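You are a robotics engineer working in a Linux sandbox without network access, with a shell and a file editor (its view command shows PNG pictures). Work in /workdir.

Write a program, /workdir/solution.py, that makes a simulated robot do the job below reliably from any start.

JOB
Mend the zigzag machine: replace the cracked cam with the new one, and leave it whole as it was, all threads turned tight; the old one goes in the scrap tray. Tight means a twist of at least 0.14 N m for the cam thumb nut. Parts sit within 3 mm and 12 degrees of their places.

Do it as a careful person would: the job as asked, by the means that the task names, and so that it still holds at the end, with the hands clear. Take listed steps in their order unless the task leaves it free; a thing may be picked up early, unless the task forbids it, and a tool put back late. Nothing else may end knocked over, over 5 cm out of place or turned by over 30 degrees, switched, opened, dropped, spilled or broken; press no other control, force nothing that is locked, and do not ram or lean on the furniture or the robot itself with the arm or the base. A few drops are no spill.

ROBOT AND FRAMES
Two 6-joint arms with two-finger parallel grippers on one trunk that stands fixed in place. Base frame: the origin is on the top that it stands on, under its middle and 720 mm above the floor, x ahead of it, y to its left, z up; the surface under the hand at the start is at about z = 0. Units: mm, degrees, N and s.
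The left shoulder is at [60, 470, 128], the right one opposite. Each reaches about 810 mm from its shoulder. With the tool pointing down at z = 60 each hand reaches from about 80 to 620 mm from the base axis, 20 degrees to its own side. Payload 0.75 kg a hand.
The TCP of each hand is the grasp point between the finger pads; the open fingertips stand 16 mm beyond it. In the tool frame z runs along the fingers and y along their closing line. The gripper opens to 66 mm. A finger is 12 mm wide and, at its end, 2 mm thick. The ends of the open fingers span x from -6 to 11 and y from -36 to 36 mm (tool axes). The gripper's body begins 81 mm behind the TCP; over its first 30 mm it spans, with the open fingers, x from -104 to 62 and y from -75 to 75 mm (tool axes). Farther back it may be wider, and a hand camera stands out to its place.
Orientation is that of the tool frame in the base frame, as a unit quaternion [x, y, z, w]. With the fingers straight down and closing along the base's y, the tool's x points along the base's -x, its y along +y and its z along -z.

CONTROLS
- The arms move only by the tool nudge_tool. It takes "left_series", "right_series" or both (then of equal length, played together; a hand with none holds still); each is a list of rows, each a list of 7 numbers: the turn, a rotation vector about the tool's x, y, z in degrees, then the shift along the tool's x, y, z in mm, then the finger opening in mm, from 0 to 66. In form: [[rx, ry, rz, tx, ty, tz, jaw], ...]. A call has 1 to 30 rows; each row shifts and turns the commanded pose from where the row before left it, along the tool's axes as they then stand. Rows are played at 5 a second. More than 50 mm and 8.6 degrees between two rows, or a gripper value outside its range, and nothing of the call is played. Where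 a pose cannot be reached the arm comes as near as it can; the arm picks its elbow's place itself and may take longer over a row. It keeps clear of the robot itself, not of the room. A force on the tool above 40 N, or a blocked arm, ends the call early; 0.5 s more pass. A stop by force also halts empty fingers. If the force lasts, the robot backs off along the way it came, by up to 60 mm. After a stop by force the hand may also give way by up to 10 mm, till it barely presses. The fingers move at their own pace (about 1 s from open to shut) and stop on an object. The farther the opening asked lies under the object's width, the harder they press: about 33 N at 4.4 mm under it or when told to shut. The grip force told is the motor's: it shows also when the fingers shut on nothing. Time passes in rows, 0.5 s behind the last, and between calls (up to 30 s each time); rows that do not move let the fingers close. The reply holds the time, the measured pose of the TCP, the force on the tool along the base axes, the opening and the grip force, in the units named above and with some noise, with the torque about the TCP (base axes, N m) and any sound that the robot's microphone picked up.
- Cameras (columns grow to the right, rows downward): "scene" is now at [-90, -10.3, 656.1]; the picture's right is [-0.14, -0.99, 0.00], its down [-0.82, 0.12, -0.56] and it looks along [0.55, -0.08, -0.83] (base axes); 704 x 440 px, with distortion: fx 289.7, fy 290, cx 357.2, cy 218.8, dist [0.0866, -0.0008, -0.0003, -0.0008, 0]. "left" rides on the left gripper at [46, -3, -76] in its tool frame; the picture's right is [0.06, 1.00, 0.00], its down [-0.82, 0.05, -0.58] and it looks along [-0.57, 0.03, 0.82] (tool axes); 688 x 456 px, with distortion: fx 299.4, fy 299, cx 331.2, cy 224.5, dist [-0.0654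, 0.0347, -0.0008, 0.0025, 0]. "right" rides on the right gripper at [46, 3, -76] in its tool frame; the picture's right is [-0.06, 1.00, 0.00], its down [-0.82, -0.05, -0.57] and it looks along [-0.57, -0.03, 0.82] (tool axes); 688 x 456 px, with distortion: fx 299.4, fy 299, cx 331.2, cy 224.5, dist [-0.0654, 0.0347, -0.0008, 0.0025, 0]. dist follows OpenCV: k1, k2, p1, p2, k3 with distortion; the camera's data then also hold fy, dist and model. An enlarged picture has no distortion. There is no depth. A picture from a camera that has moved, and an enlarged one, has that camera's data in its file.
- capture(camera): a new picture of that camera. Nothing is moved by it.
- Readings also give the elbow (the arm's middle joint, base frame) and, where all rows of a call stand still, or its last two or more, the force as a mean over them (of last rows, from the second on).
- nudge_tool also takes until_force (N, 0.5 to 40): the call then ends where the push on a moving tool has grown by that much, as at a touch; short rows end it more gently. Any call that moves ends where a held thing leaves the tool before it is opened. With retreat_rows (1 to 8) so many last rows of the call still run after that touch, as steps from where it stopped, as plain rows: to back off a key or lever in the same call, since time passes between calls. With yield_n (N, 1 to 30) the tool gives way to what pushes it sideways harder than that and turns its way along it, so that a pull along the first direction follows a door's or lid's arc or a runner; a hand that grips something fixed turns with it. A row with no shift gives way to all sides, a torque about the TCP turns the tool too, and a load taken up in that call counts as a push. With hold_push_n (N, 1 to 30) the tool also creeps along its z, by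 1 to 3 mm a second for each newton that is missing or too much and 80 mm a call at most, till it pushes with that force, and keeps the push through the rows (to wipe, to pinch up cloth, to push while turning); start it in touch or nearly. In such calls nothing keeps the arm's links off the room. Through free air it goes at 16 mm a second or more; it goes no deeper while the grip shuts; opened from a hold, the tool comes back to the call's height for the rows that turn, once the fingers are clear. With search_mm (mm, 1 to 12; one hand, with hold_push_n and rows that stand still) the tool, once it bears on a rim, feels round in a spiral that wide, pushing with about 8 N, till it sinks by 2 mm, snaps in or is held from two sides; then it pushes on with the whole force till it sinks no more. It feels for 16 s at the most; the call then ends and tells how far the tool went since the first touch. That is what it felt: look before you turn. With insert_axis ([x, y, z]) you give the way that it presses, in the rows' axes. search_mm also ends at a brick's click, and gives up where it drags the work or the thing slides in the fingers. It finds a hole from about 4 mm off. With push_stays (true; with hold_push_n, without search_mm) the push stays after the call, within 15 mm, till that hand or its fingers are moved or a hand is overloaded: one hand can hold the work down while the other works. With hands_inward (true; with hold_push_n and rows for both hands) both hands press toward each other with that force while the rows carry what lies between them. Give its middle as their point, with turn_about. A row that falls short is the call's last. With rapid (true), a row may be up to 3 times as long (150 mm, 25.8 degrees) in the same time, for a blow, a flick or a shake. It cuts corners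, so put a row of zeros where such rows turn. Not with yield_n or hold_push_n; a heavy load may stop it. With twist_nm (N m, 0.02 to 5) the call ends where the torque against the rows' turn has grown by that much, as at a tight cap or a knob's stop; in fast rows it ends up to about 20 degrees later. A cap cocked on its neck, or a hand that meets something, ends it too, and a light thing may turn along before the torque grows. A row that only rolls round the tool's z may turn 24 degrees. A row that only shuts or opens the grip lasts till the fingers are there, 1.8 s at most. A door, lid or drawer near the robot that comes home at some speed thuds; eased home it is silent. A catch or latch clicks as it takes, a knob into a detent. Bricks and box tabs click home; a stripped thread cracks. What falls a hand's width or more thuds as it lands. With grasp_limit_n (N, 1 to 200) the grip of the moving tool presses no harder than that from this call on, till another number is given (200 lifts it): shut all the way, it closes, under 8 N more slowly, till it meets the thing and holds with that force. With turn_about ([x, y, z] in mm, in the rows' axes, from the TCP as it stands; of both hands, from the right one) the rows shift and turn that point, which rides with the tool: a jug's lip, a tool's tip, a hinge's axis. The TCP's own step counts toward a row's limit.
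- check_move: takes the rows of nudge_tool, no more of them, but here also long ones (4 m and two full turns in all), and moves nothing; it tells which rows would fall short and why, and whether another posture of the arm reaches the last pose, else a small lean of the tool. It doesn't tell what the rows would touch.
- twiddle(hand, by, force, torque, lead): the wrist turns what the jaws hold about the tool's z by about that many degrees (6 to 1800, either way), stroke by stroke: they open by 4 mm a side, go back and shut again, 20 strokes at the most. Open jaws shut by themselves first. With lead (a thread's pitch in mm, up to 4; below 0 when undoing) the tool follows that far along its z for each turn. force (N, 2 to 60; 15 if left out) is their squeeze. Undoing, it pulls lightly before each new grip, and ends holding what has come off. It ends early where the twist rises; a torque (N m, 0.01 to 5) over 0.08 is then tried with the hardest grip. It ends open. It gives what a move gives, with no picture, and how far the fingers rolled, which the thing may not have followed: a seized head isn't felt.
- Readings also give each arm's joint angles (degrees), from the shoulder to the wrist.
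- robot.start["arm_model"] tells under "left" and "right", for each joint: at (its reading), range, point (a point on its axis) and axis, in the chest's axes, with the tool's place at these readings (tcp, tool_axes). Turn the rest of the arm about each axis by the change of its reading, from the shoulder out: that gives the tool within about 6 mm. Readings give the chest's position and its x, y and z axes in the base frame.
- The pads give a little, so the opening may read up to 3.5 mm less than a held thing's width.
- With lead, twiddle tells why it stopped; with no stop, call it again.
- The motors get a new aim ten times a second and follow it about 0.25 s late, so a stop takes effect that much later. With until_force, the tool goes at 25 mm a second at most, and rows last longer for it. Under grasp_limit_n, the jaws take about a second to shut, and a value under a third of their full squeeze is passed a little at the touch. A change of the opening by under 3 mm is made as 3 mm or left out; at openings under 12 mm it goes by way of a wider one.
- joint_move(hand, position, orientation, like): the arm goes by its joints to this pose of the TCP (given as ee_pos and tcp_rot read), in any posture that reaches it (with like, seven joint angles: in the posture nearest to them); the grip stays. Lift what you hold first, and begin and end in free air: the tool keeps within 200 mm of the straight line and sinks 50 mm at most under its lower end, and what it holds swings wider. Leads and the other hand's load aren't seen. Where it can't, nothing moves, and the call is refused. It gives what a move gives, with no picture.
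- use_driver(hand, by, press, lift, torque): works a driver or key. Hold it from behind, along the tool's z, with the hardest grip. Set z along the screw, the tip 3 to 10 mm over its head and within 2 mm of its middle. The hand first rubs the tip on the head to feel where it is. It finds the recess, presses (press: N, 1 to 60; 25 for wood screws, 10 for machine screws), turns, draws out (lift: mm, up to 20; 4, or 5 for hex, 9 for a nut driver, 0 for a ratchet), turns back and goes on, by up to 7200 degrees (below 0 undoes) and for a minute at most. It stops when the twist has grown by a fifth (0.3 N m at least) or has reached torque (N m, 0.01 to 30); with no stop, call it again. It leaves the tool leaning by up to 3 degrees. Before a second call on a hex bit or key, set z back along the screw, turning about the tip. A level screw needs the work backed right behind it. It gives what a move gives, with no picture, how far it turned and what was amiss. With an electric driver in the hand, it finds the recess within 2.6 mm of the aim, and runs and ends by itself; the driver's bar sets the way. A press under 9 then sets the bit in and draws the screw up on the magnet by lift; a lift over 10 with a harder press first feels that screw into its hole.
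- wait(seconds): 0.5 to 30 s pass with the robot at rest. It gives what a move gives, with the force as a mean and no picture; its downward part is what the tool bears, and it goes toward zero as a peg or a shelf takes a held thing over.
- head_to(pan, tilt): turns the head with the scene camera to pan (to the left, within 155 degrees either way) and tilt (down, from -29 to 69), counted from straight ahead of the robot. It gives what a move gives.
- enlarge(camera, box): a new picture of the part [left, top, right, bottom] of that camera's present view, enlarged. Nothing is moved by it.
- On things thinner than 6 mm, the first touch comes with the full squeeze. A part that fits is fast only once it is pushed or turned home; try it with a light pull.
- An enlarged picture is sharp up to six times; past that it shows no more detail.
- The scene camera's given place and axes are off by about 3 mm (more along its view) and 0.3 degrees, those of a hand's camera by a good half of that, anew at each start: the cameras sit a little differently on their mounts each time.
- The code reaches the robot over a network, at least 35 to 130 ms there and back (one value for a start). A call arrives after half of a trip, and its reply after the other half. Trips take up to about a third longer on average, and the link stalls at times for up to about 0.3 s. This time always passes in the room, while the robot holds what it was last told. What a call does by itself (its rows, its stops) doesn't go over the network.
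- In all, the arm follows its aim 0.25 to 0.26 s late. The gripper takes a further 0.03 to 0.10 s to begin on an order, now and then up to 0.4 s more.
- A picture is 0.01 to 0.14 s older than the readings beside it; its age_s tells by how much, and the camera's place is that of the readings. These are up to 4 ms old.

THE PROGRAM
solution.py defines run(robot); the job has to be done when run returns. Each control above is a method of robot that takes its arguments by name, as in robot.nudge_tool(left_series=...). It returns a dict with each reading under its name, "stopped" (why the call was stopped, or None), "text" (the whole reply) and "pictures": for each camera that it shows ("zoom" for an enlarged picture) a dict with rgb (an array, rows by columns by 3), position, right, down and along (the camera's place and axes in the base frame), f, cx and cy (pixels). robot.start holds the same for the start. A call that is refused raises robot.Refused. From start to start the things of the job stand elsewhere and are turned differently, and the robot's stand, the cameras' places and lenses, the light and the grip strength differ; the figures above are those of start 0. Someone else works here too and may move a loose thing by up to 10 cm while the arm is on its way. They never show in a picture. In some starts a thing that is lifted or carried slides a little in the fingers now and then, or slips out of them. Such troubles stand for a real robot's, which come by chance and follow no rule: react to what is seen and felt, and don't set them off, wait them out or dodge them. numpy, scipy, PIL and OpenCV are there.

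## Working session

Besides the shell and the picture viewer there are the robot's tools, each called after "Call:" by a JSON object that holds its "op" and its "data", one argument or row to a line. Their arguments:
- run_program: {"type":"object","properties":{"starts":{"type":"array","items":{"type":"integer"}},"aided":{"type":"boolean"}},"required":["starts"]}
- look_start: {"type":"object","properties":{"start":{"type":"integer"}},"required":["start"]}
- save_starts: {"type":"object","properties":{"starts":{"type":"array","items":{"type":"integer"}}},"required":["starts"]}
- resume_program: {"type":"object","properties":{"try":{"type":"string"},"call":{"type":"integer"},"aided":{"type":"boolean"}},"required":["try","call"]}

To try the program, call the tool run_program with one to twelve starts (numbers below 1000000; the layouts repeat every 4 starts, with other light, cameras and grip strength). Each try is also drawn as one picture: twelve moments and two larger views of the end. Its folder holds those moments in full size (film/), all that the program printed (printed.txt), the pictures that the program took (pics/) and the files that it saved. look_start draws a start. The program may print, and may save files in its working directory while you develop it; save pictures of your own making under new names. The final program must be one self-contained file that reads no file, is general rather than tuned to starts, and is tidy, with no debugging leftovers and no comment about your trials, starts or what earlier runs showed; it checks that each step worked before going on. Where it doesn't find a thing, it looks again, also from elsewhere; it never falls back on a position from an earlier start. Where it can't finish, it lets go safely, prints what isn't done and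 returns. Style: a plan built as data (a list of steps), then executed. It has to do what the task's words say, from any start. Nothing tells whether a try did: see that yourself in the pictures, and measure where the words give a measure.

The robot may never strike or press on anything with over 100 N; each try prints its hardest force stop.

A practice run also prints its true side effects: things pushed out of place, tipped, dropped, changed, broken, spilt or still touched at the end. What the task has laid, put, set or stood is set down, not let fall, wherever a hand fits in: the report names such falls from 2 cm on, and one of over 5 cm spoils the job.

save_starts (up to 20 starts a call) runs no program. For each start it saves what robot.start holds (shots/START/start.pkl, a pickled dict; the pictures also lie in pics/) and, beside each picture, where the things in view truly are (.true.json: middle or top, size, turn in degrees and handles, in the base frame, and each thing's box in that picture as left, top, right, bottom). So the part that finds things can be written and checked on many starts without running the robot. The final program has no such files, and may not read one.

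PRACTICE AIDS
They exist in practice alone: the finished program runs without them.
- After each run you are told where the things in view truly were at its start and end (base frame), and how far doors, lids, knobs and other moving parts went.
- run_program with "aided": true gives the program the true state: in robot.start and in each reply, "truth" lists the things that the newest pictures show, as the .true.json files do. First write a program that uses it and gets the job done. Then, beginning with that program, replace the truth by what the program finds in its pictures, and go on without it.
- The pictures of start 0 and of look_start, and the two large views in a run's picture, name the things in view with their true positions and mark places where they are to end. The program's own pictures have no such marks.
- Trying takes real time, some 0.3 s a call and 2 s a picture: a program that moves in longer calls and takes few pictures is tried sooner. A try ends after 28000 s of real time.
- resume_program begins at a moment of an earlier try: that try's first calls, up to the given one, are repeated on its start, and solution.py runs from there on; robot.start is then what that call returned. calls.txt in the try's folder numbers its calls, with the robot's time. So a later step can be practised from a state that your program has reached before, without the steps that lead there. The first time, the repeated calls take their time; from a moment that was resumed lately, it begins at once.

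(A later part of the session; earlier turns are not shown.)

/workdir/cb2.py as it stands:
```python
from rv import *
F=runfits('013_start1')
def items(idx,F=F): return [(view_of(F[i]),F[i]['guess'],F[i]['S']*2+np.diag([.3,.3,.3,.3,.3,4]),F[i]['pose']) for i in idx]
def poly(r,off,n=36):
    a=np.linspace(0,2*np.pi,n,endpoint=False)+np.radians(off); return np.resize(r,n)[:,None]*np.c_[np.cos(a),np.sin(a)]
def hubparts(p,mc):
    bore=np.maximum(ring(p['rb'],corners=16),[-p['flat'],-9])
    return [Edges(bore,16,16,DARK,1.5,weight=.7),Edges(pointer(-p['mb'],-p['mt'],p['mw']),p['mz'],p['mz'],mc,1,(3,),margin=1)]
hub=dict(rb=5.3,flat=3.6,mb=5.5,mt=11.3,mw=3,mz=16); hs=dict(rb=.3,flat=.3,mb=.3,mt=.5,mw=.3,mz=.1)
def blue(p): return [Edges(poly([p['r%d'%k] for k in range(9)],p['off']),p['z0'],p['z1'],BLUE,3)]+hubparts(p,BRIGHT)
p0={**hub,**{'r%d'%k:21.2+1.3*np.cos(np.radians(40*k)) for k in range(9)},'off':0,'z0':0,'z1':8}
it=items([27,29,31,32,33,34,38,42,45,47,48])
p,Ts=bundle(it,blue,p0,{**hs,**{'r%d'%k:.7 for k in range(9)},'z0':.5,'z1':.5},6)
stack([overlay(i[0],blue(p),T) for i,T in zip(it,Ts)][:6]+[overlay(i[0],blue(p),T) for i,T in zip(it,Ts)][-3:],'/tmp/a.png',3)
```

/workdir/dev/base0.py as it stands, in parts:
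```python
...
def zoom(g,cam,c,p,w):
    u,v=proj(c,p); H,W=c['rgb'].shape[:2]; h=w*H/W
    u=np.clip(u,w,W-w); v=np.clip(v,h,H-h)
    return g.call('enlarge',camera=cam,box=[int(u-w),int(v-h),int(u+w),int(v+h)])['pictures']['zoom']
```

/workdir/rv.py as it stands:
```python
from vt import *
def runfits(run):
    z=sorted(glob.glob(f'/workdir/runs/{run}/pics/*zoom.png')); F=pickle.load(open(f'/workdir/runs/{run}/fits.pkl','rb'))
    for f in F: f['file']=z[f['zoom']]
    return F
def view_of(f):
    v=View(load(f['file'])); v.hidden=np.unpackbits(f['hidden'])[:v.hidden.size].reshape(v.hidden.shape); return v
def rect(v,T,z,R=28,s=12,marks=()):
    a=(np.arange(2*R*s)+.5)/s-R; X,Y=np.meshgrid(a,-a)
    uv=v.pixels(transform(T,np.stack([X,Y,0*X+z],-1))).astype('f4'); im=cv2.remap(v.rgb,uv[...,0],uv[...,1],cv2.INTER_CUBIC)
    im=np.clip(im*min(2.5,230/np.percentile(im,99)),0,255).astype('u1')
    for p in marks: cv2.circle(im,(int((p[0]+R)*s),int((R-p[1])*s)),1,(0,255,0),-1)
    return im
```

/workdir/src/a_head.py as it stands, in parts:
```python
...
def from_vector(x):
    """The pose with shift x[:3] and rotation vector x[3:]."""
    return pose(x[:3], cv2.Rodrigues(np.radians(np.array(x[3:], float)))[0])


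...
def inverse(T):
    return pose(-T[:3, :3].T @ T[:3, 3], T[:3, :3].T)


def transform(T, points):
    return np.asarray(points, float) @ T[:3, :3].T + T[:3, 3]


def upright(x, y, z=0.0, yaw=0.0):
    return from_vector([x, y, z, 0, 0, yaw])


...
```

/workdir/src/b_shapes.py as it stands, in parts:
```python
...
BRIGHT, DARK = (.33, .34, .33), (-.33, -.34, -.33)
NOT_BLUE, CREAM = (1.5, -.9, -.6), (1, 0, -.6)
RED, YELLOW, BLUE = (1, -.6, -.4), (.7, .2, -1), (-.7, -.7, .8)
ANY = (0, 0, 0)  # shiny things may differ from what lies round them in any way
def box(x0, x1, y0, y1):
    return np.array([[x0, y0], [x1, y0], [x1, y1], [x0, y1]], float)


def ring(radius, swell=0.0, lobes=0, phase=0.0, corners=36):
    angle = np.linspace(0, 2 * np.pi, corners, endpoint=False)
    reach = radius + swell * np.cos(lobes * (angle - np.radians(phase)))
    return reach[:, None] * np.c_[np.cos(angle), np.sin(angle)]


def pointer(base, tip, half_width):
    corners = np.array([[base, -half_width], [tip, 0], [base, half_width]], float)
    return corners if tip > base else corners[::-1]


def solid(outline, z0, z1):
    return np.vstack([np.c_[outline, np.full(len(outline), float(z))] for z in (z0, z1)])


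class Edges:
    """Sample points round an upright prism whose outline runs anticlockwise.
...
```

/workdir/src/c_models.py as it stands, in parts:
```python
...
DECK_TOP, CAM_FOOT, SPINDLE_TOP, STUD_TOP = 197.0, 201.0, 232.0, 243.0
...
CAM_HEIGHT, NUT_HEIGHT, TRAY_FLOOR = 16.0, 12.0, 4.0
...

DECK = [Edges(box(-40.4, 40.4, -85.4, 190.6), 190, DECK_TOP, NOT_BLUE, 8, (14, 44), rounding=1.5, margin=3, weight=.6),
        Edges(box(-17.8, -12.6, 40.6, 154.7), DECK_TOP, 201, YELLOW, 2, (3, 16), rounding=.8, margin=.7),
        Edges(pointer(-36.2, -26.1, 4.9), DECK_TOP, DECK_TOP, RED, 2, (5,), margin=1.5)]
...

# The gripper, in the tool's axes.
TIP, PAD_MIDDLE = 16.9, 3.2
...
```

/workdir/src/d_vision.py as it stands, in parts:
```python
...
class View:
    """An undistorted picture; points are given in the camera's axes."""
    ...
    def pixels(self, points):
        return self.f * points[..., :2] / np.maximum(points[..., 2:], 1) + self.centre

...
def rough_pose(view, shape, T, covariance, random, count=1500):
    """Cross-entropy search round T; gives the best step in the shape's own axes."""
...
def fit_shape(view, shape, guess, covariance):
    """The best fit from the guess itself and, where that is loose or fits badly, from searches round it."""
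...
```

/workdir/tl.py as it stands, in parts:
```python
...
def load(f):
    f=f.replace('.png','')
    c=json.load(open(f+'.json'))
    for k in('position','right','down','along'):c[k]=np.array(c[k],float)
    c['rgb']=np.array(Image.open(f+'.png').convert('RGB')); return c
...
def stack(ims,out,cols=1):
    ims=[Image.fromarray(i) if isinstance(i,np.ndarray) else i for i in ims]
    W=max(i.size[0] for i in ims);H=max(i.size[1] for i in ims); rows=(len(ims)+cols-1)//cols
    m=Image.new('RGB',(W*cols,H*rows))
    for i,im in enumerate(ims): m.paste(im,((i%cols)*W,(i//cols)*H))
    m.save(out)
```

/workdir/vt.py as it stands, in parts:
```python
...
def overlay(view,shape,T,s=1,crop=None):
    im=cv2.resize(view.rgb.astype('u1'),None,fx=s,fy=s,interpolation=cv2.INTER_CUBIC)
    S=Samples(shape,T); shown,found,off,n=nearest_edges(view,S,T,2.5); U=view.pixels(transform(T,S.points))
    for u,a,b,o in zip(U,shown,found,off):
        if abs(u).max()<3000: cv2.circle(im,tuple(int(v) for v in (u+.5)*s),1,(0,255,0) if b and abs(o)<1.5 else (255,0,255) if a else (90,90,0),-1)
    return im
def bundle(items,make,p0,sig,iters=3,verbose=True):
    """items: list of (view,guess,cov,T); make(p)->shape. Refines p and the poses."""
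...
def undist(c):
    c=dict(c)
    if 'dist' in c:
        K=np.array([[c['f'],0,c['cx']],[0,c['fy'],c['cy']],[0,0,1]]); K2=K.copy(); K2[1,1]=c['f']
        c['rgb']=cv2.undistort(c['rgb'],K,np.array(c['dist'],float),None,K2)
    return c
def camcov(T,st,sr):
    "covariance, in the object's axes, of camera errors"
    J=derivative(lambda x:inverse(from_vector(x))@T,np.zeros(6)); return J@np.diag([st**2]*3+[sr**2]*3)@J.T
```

View /tmp/a.png

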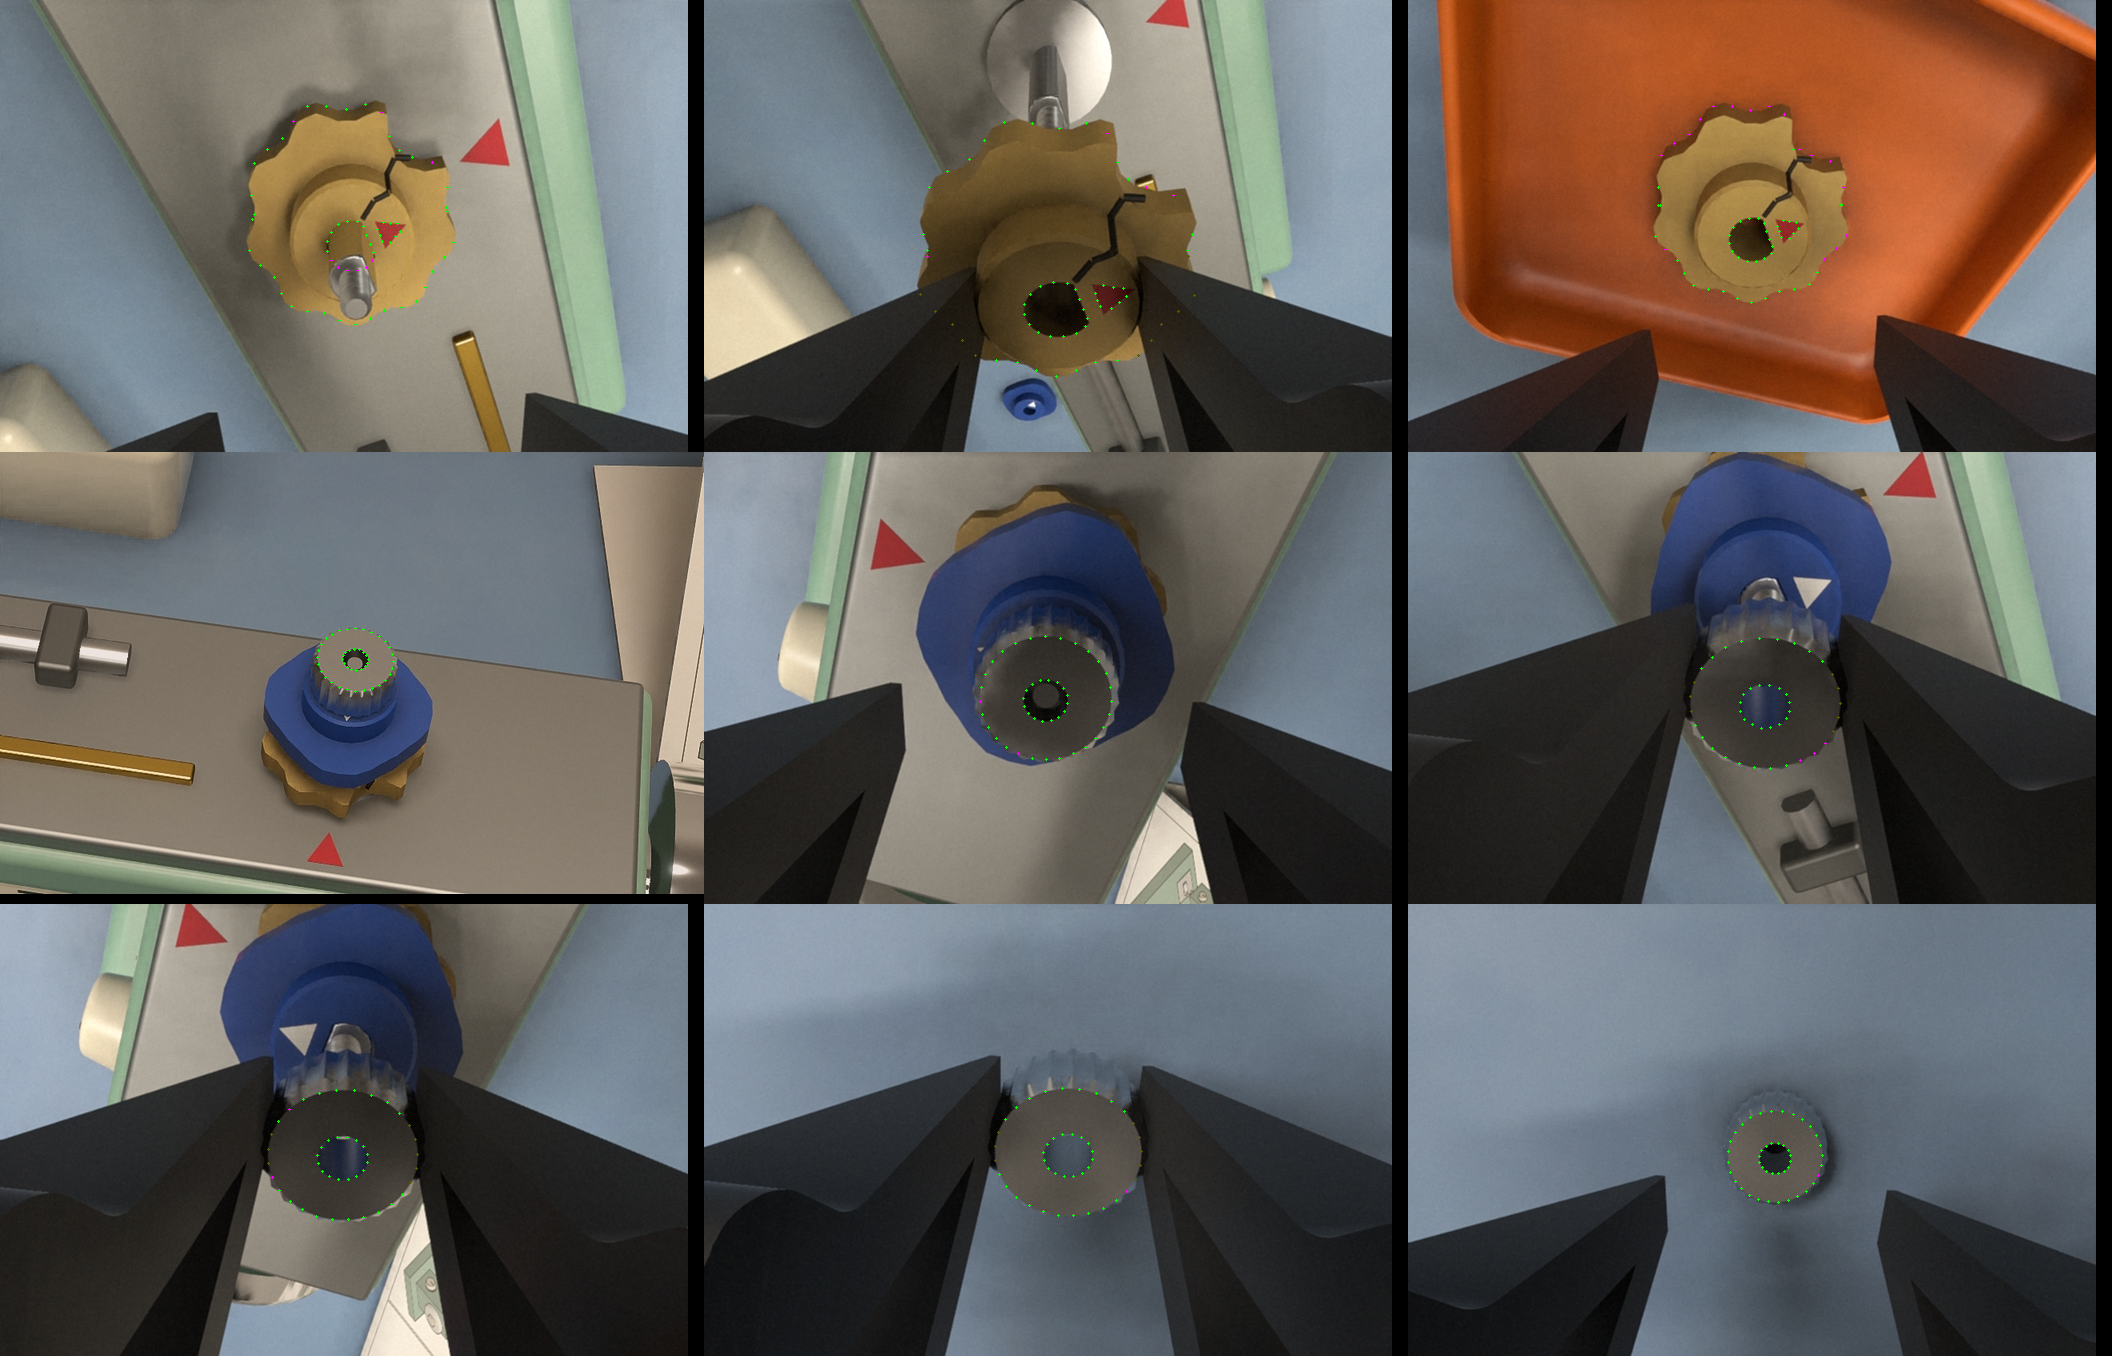

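```bash
cd /workdir && cat > cb4.py <<'E'
exec(open('cb2.py').read().split('def blue')[0])
def tray(p): return [Edges(box(-p['x'],p['x'],-p['y'],p['y']),p['z0'],25,RED,8,(8,10),rounding=2,margin=16)]
it=[]
for n,c,x in (('009',None,0),('271',None,0)):
    v=View(load(f'runs/013_start1/pics/{n}_zoom.png')); g=inverse(v.given)@upright(145,-260,0); S=camcov(g,3,.3)
    it.append((v,g,S,g))
for s in range(0,8):
    v=View(undist(load(glob.glob(f'shots/{s}/pics/*scene.png')[0]))); g=inverse(v.given)@upright(145,-260,0); it.append((v,g,camcov(g,3,.3),g))
p0=dict(x=50,y=60,z0=2)
it=[(v,g,S,g@from_vector(rough_pose(v,tray(p0),g,S,np.random.default_rng(0)))) for v,g,S,T in it]
p,Ts=bundle(it,tray,p0,dict(x=1,y=1,z0=3),5)
ims=[overlay(i[0],tray(p),T) for i,T in zip(it,Ts)]
def deck(p): return [Edges(box(-p['x'],p['x'],p['y0'],p['y1']), p['z0'], 197, NOT_BLUE, 8, (14, 44), rounding=1.5, margin=3, weight=.6)]+DECK[1:]
it=items([11,14,17,28,30,49,51,70,71,72])
ims+=[overlay(i[0],DECK,i[3]) for i in it]
stack([ims[k] for k in (0,1,2,10,12,14,15,18,19)],'/tmp/a.png',3)
E
python3 cb4.py
```

```text
{'x': (49.79, 0.36), 'y': (59.04, 0.41), 'z0': (7.27, 2.28)} support,res [0.96 0.14] min [0.78 0.05]
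```

View /tmp/a.png

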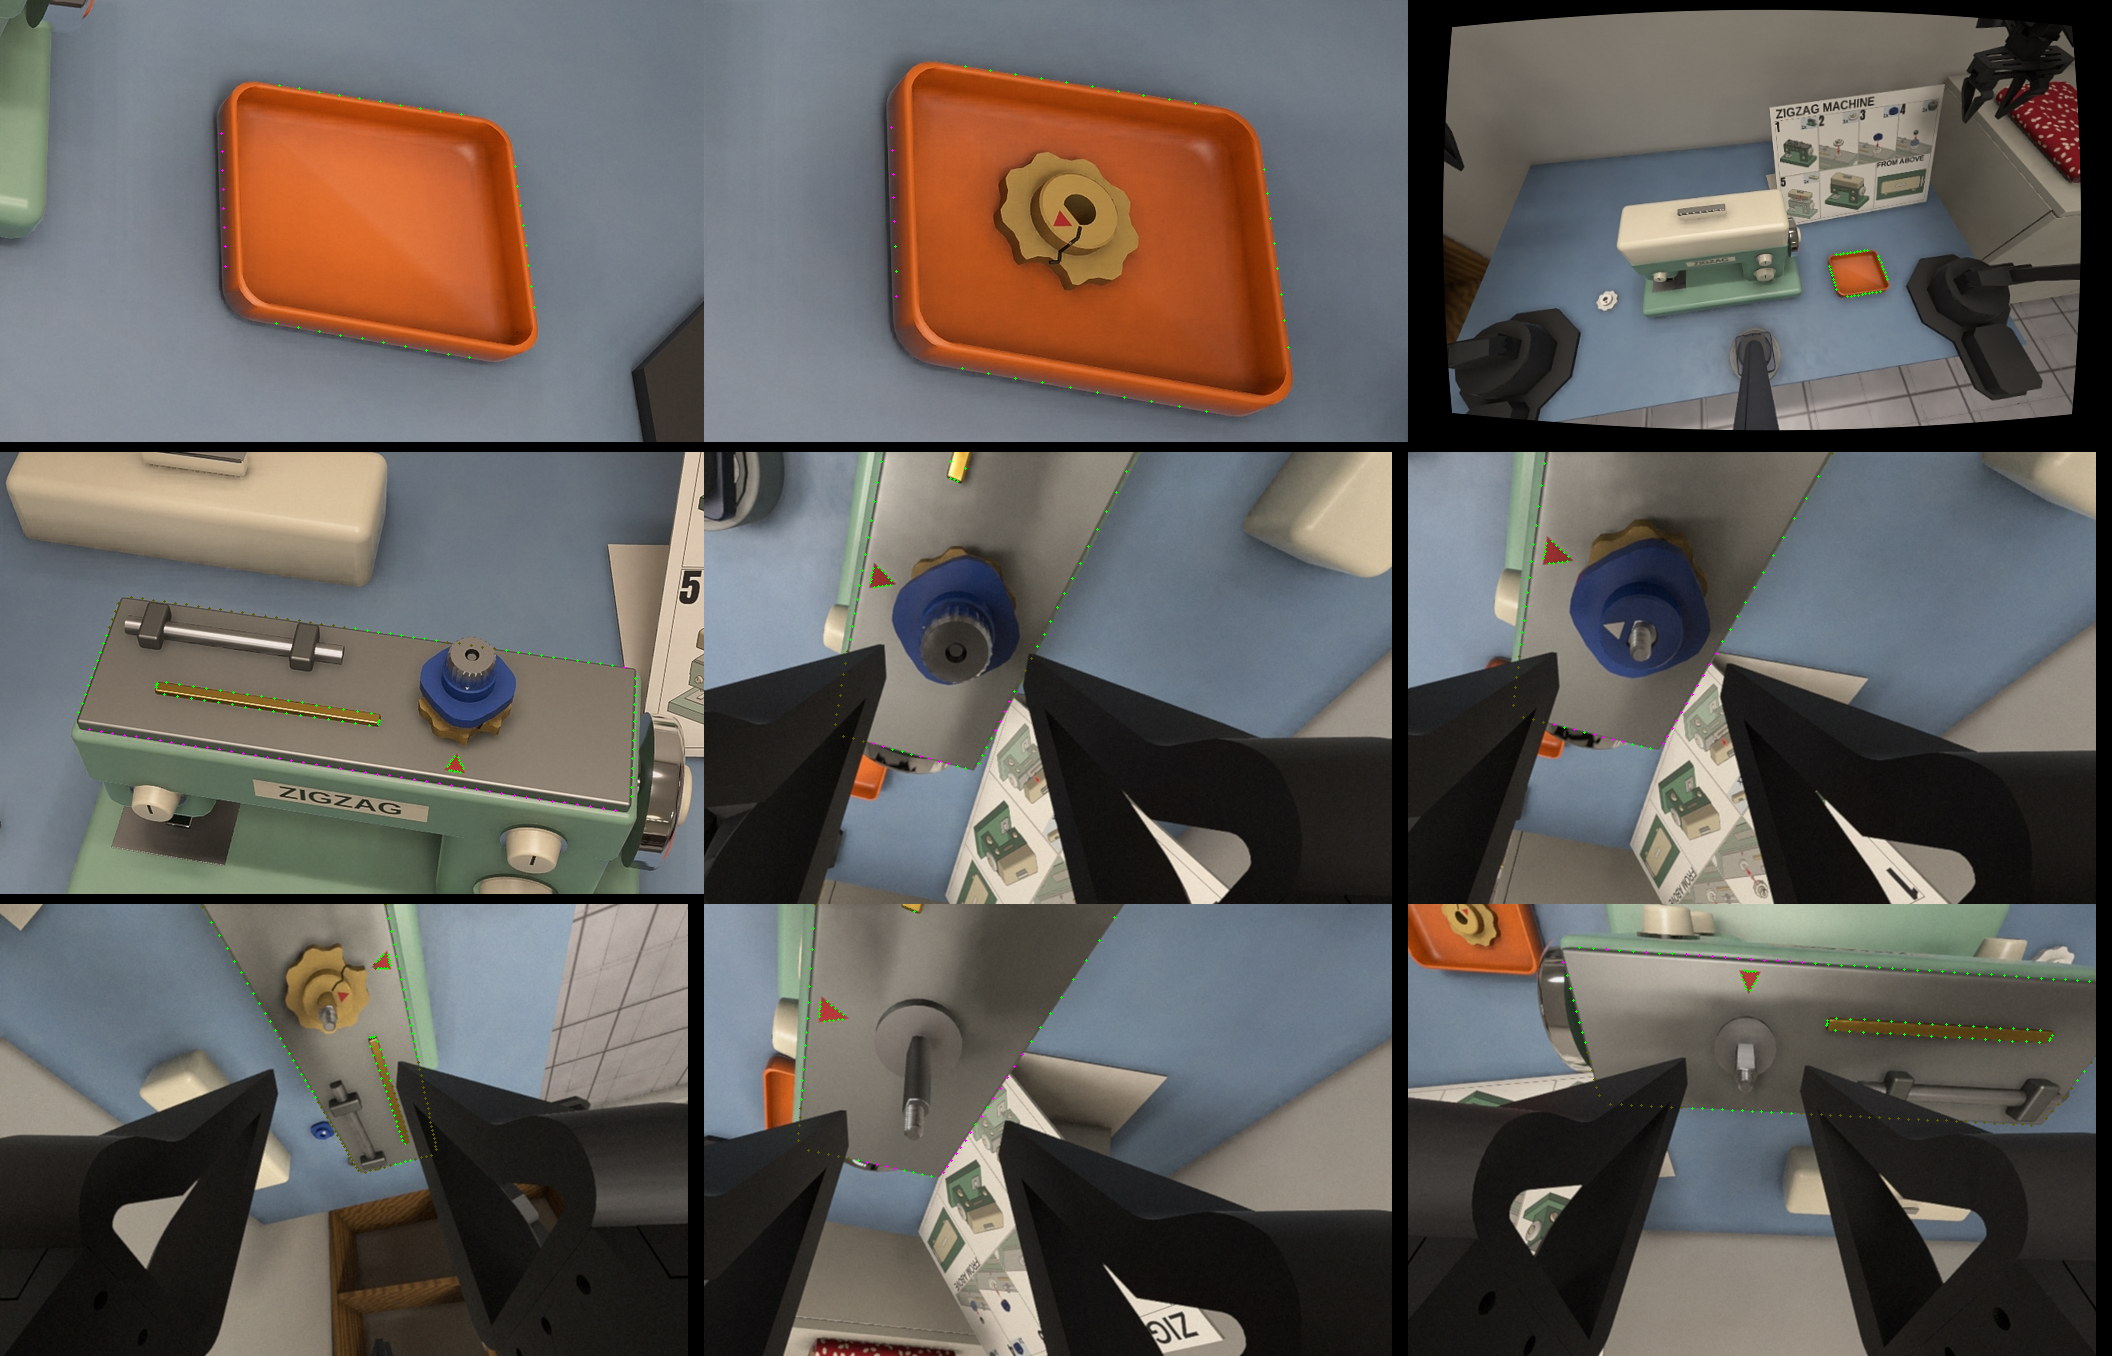

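```bash
cd /workdir && python3 - <<'E'
s=open('src/c_models.py').read()
a=s.index('DECK = ['); b=s.index('# The gripper')
s=s[:a]+'''DECK = [Edges(box(-40.4, 40.4, -85.4, 190.6), 190, DECK_TOP, NOT_BLUE, 8, (14, 44), "far", rounding=1.5, margin=3, weight=.6),
        Edges(box(-17.8, -12.6, 40.6, 154.7), DECK_TOP, 201, YELLOW, 2, (3, 16), rounding=.8, margin=.7),
        Edges(pointer(-36.2, -26.1, 4.9), DECK_TOP, DECK_TOP, RED, 2, (5,), margin=1.5)]
COVER = [Edges(box(-45, 45, -142, 142), 0, 62.8, CREAM, 12, (8, 36), rounding=12.4, margin=16),
         Edges(box(-6.4, 6.4, -39.1, 39.1), 77.6, 80, DARK, 4, (3, 10), rounding=1, margin=2.5, weight=.5)]
NUT = [Edges(ring(10.1, 28), NUT_HEIGHT, NUT_HEIGHT, ANY, 2), Edges(ring(3.45, 16), NUT_HEIGHT, NUT_HEIGHT, ANY, 1.2)]
TRAY = [Edges(box(-49.8, 49.8, -59.2, 59.2), 7, 25, RED, 8, (8, 10), rounding=2, margin=16)]


def cam_shape(radii, cue, mark_cue):
    """A cam's mark and the flat of its bore lie toward -x."""
    bore = np.maximum(ring(5.41, 16), [-3.62, -9])
    return [Edges(ring(radii, 36), 0, 7.1, cue, 3),
            Edges(bore, CAM_HEIGHT, CAM_HEIGHT, DARK, 1.5, weight=.7),
            Edges(pointer(-6.1, -11.9, 3.1), CAM_HEIGHT, CAM_HEIGHT, mark_cue, 1, (3,), margin=1)]


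ZIGZAG = [20.85, 20.85, 23, 23]
NEW_CAM = cam_shape(ZIGZAG, BRIGHT, RED)
CRACKED_CAM = cam_shape((5 * ZIGZAG)[:19] + [18.6, 17.3, 16.3, 19.6, 23] + 3 * ZIGZAG, ANY, (.3, -1, .2))
SCALLOP_CAM = cam_shape([23, 23, 21.2, 21, 20.5, 21, 21.2, 23, 23], BLUE, BRIGHT)
CAM_BODY = [solid(ring(23.3, 18), 0, 7), solid(ring(13.3, 12), 7, CAM_HEIGHT)]


'''+s[b:]
open('src/c_models.py','w').write(s)
s=open('src/b_shapes.py').read()
a=s.index('def ring('); b=s.index('def pointer')
s=s[:a]+'''def ring(radii, corners):
    """A polygon whose corners take these radii in turn."""
    angle = (np.arange(corners) + .5) * 2 * np.pi / corners
    return np.resize(radii, corners)[:, None] * np.c_[np.cos(angle), np.sin(angle)]


'''+s[b:]
open('src/b_shapes.py','w').write(s)
s=open('src/g_bench.py').read().replace('OLD_CAM','CRACKED_CAM').replace('corners=','')
open('src/g_bench.py','w').write(s)
E
cat > cb5.py <<'E'
exec(open('cb2.py').read().split('def blue')[0])
it=items([70,71,72]); ims=[]
z=sorted(glob.glob('runs/013_start1/pics/*zoom.png'))
for (v,g,S,T),i in zip(it,(70,71,72)):
    T=fit_shape(v,DECK,g,S).pose
    v2=View(load(z[F[i]['zoom']+1])); im=v2.rgb.astype('u1').copy()
    for pts in (np.c_[ring(16,48),np.full(48,201)],np.c_[ring(16,48),np.full(48,197)],np.c_[np.maximum(ring(5,24),[-3.3,-9]),np.full(24,232)],np.c_[ring(2,12),np.full(12,243)],np.c_[np.maximum(ring(5,24),[-3.3,-9]),np.full(24,201)]):
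        for u in v2.pixels(transform(T,pts)): cv2.circle(im,tuple(int(a+.5) for a in u),1,(0,255,0),-1)
    ims.append(cv2.resize(im[:,170:520],None,fx=2,fy=2))
stack(ims,'/tmp/a.png',3)
E
python3 cb5.py
```

```text
(no output)
```

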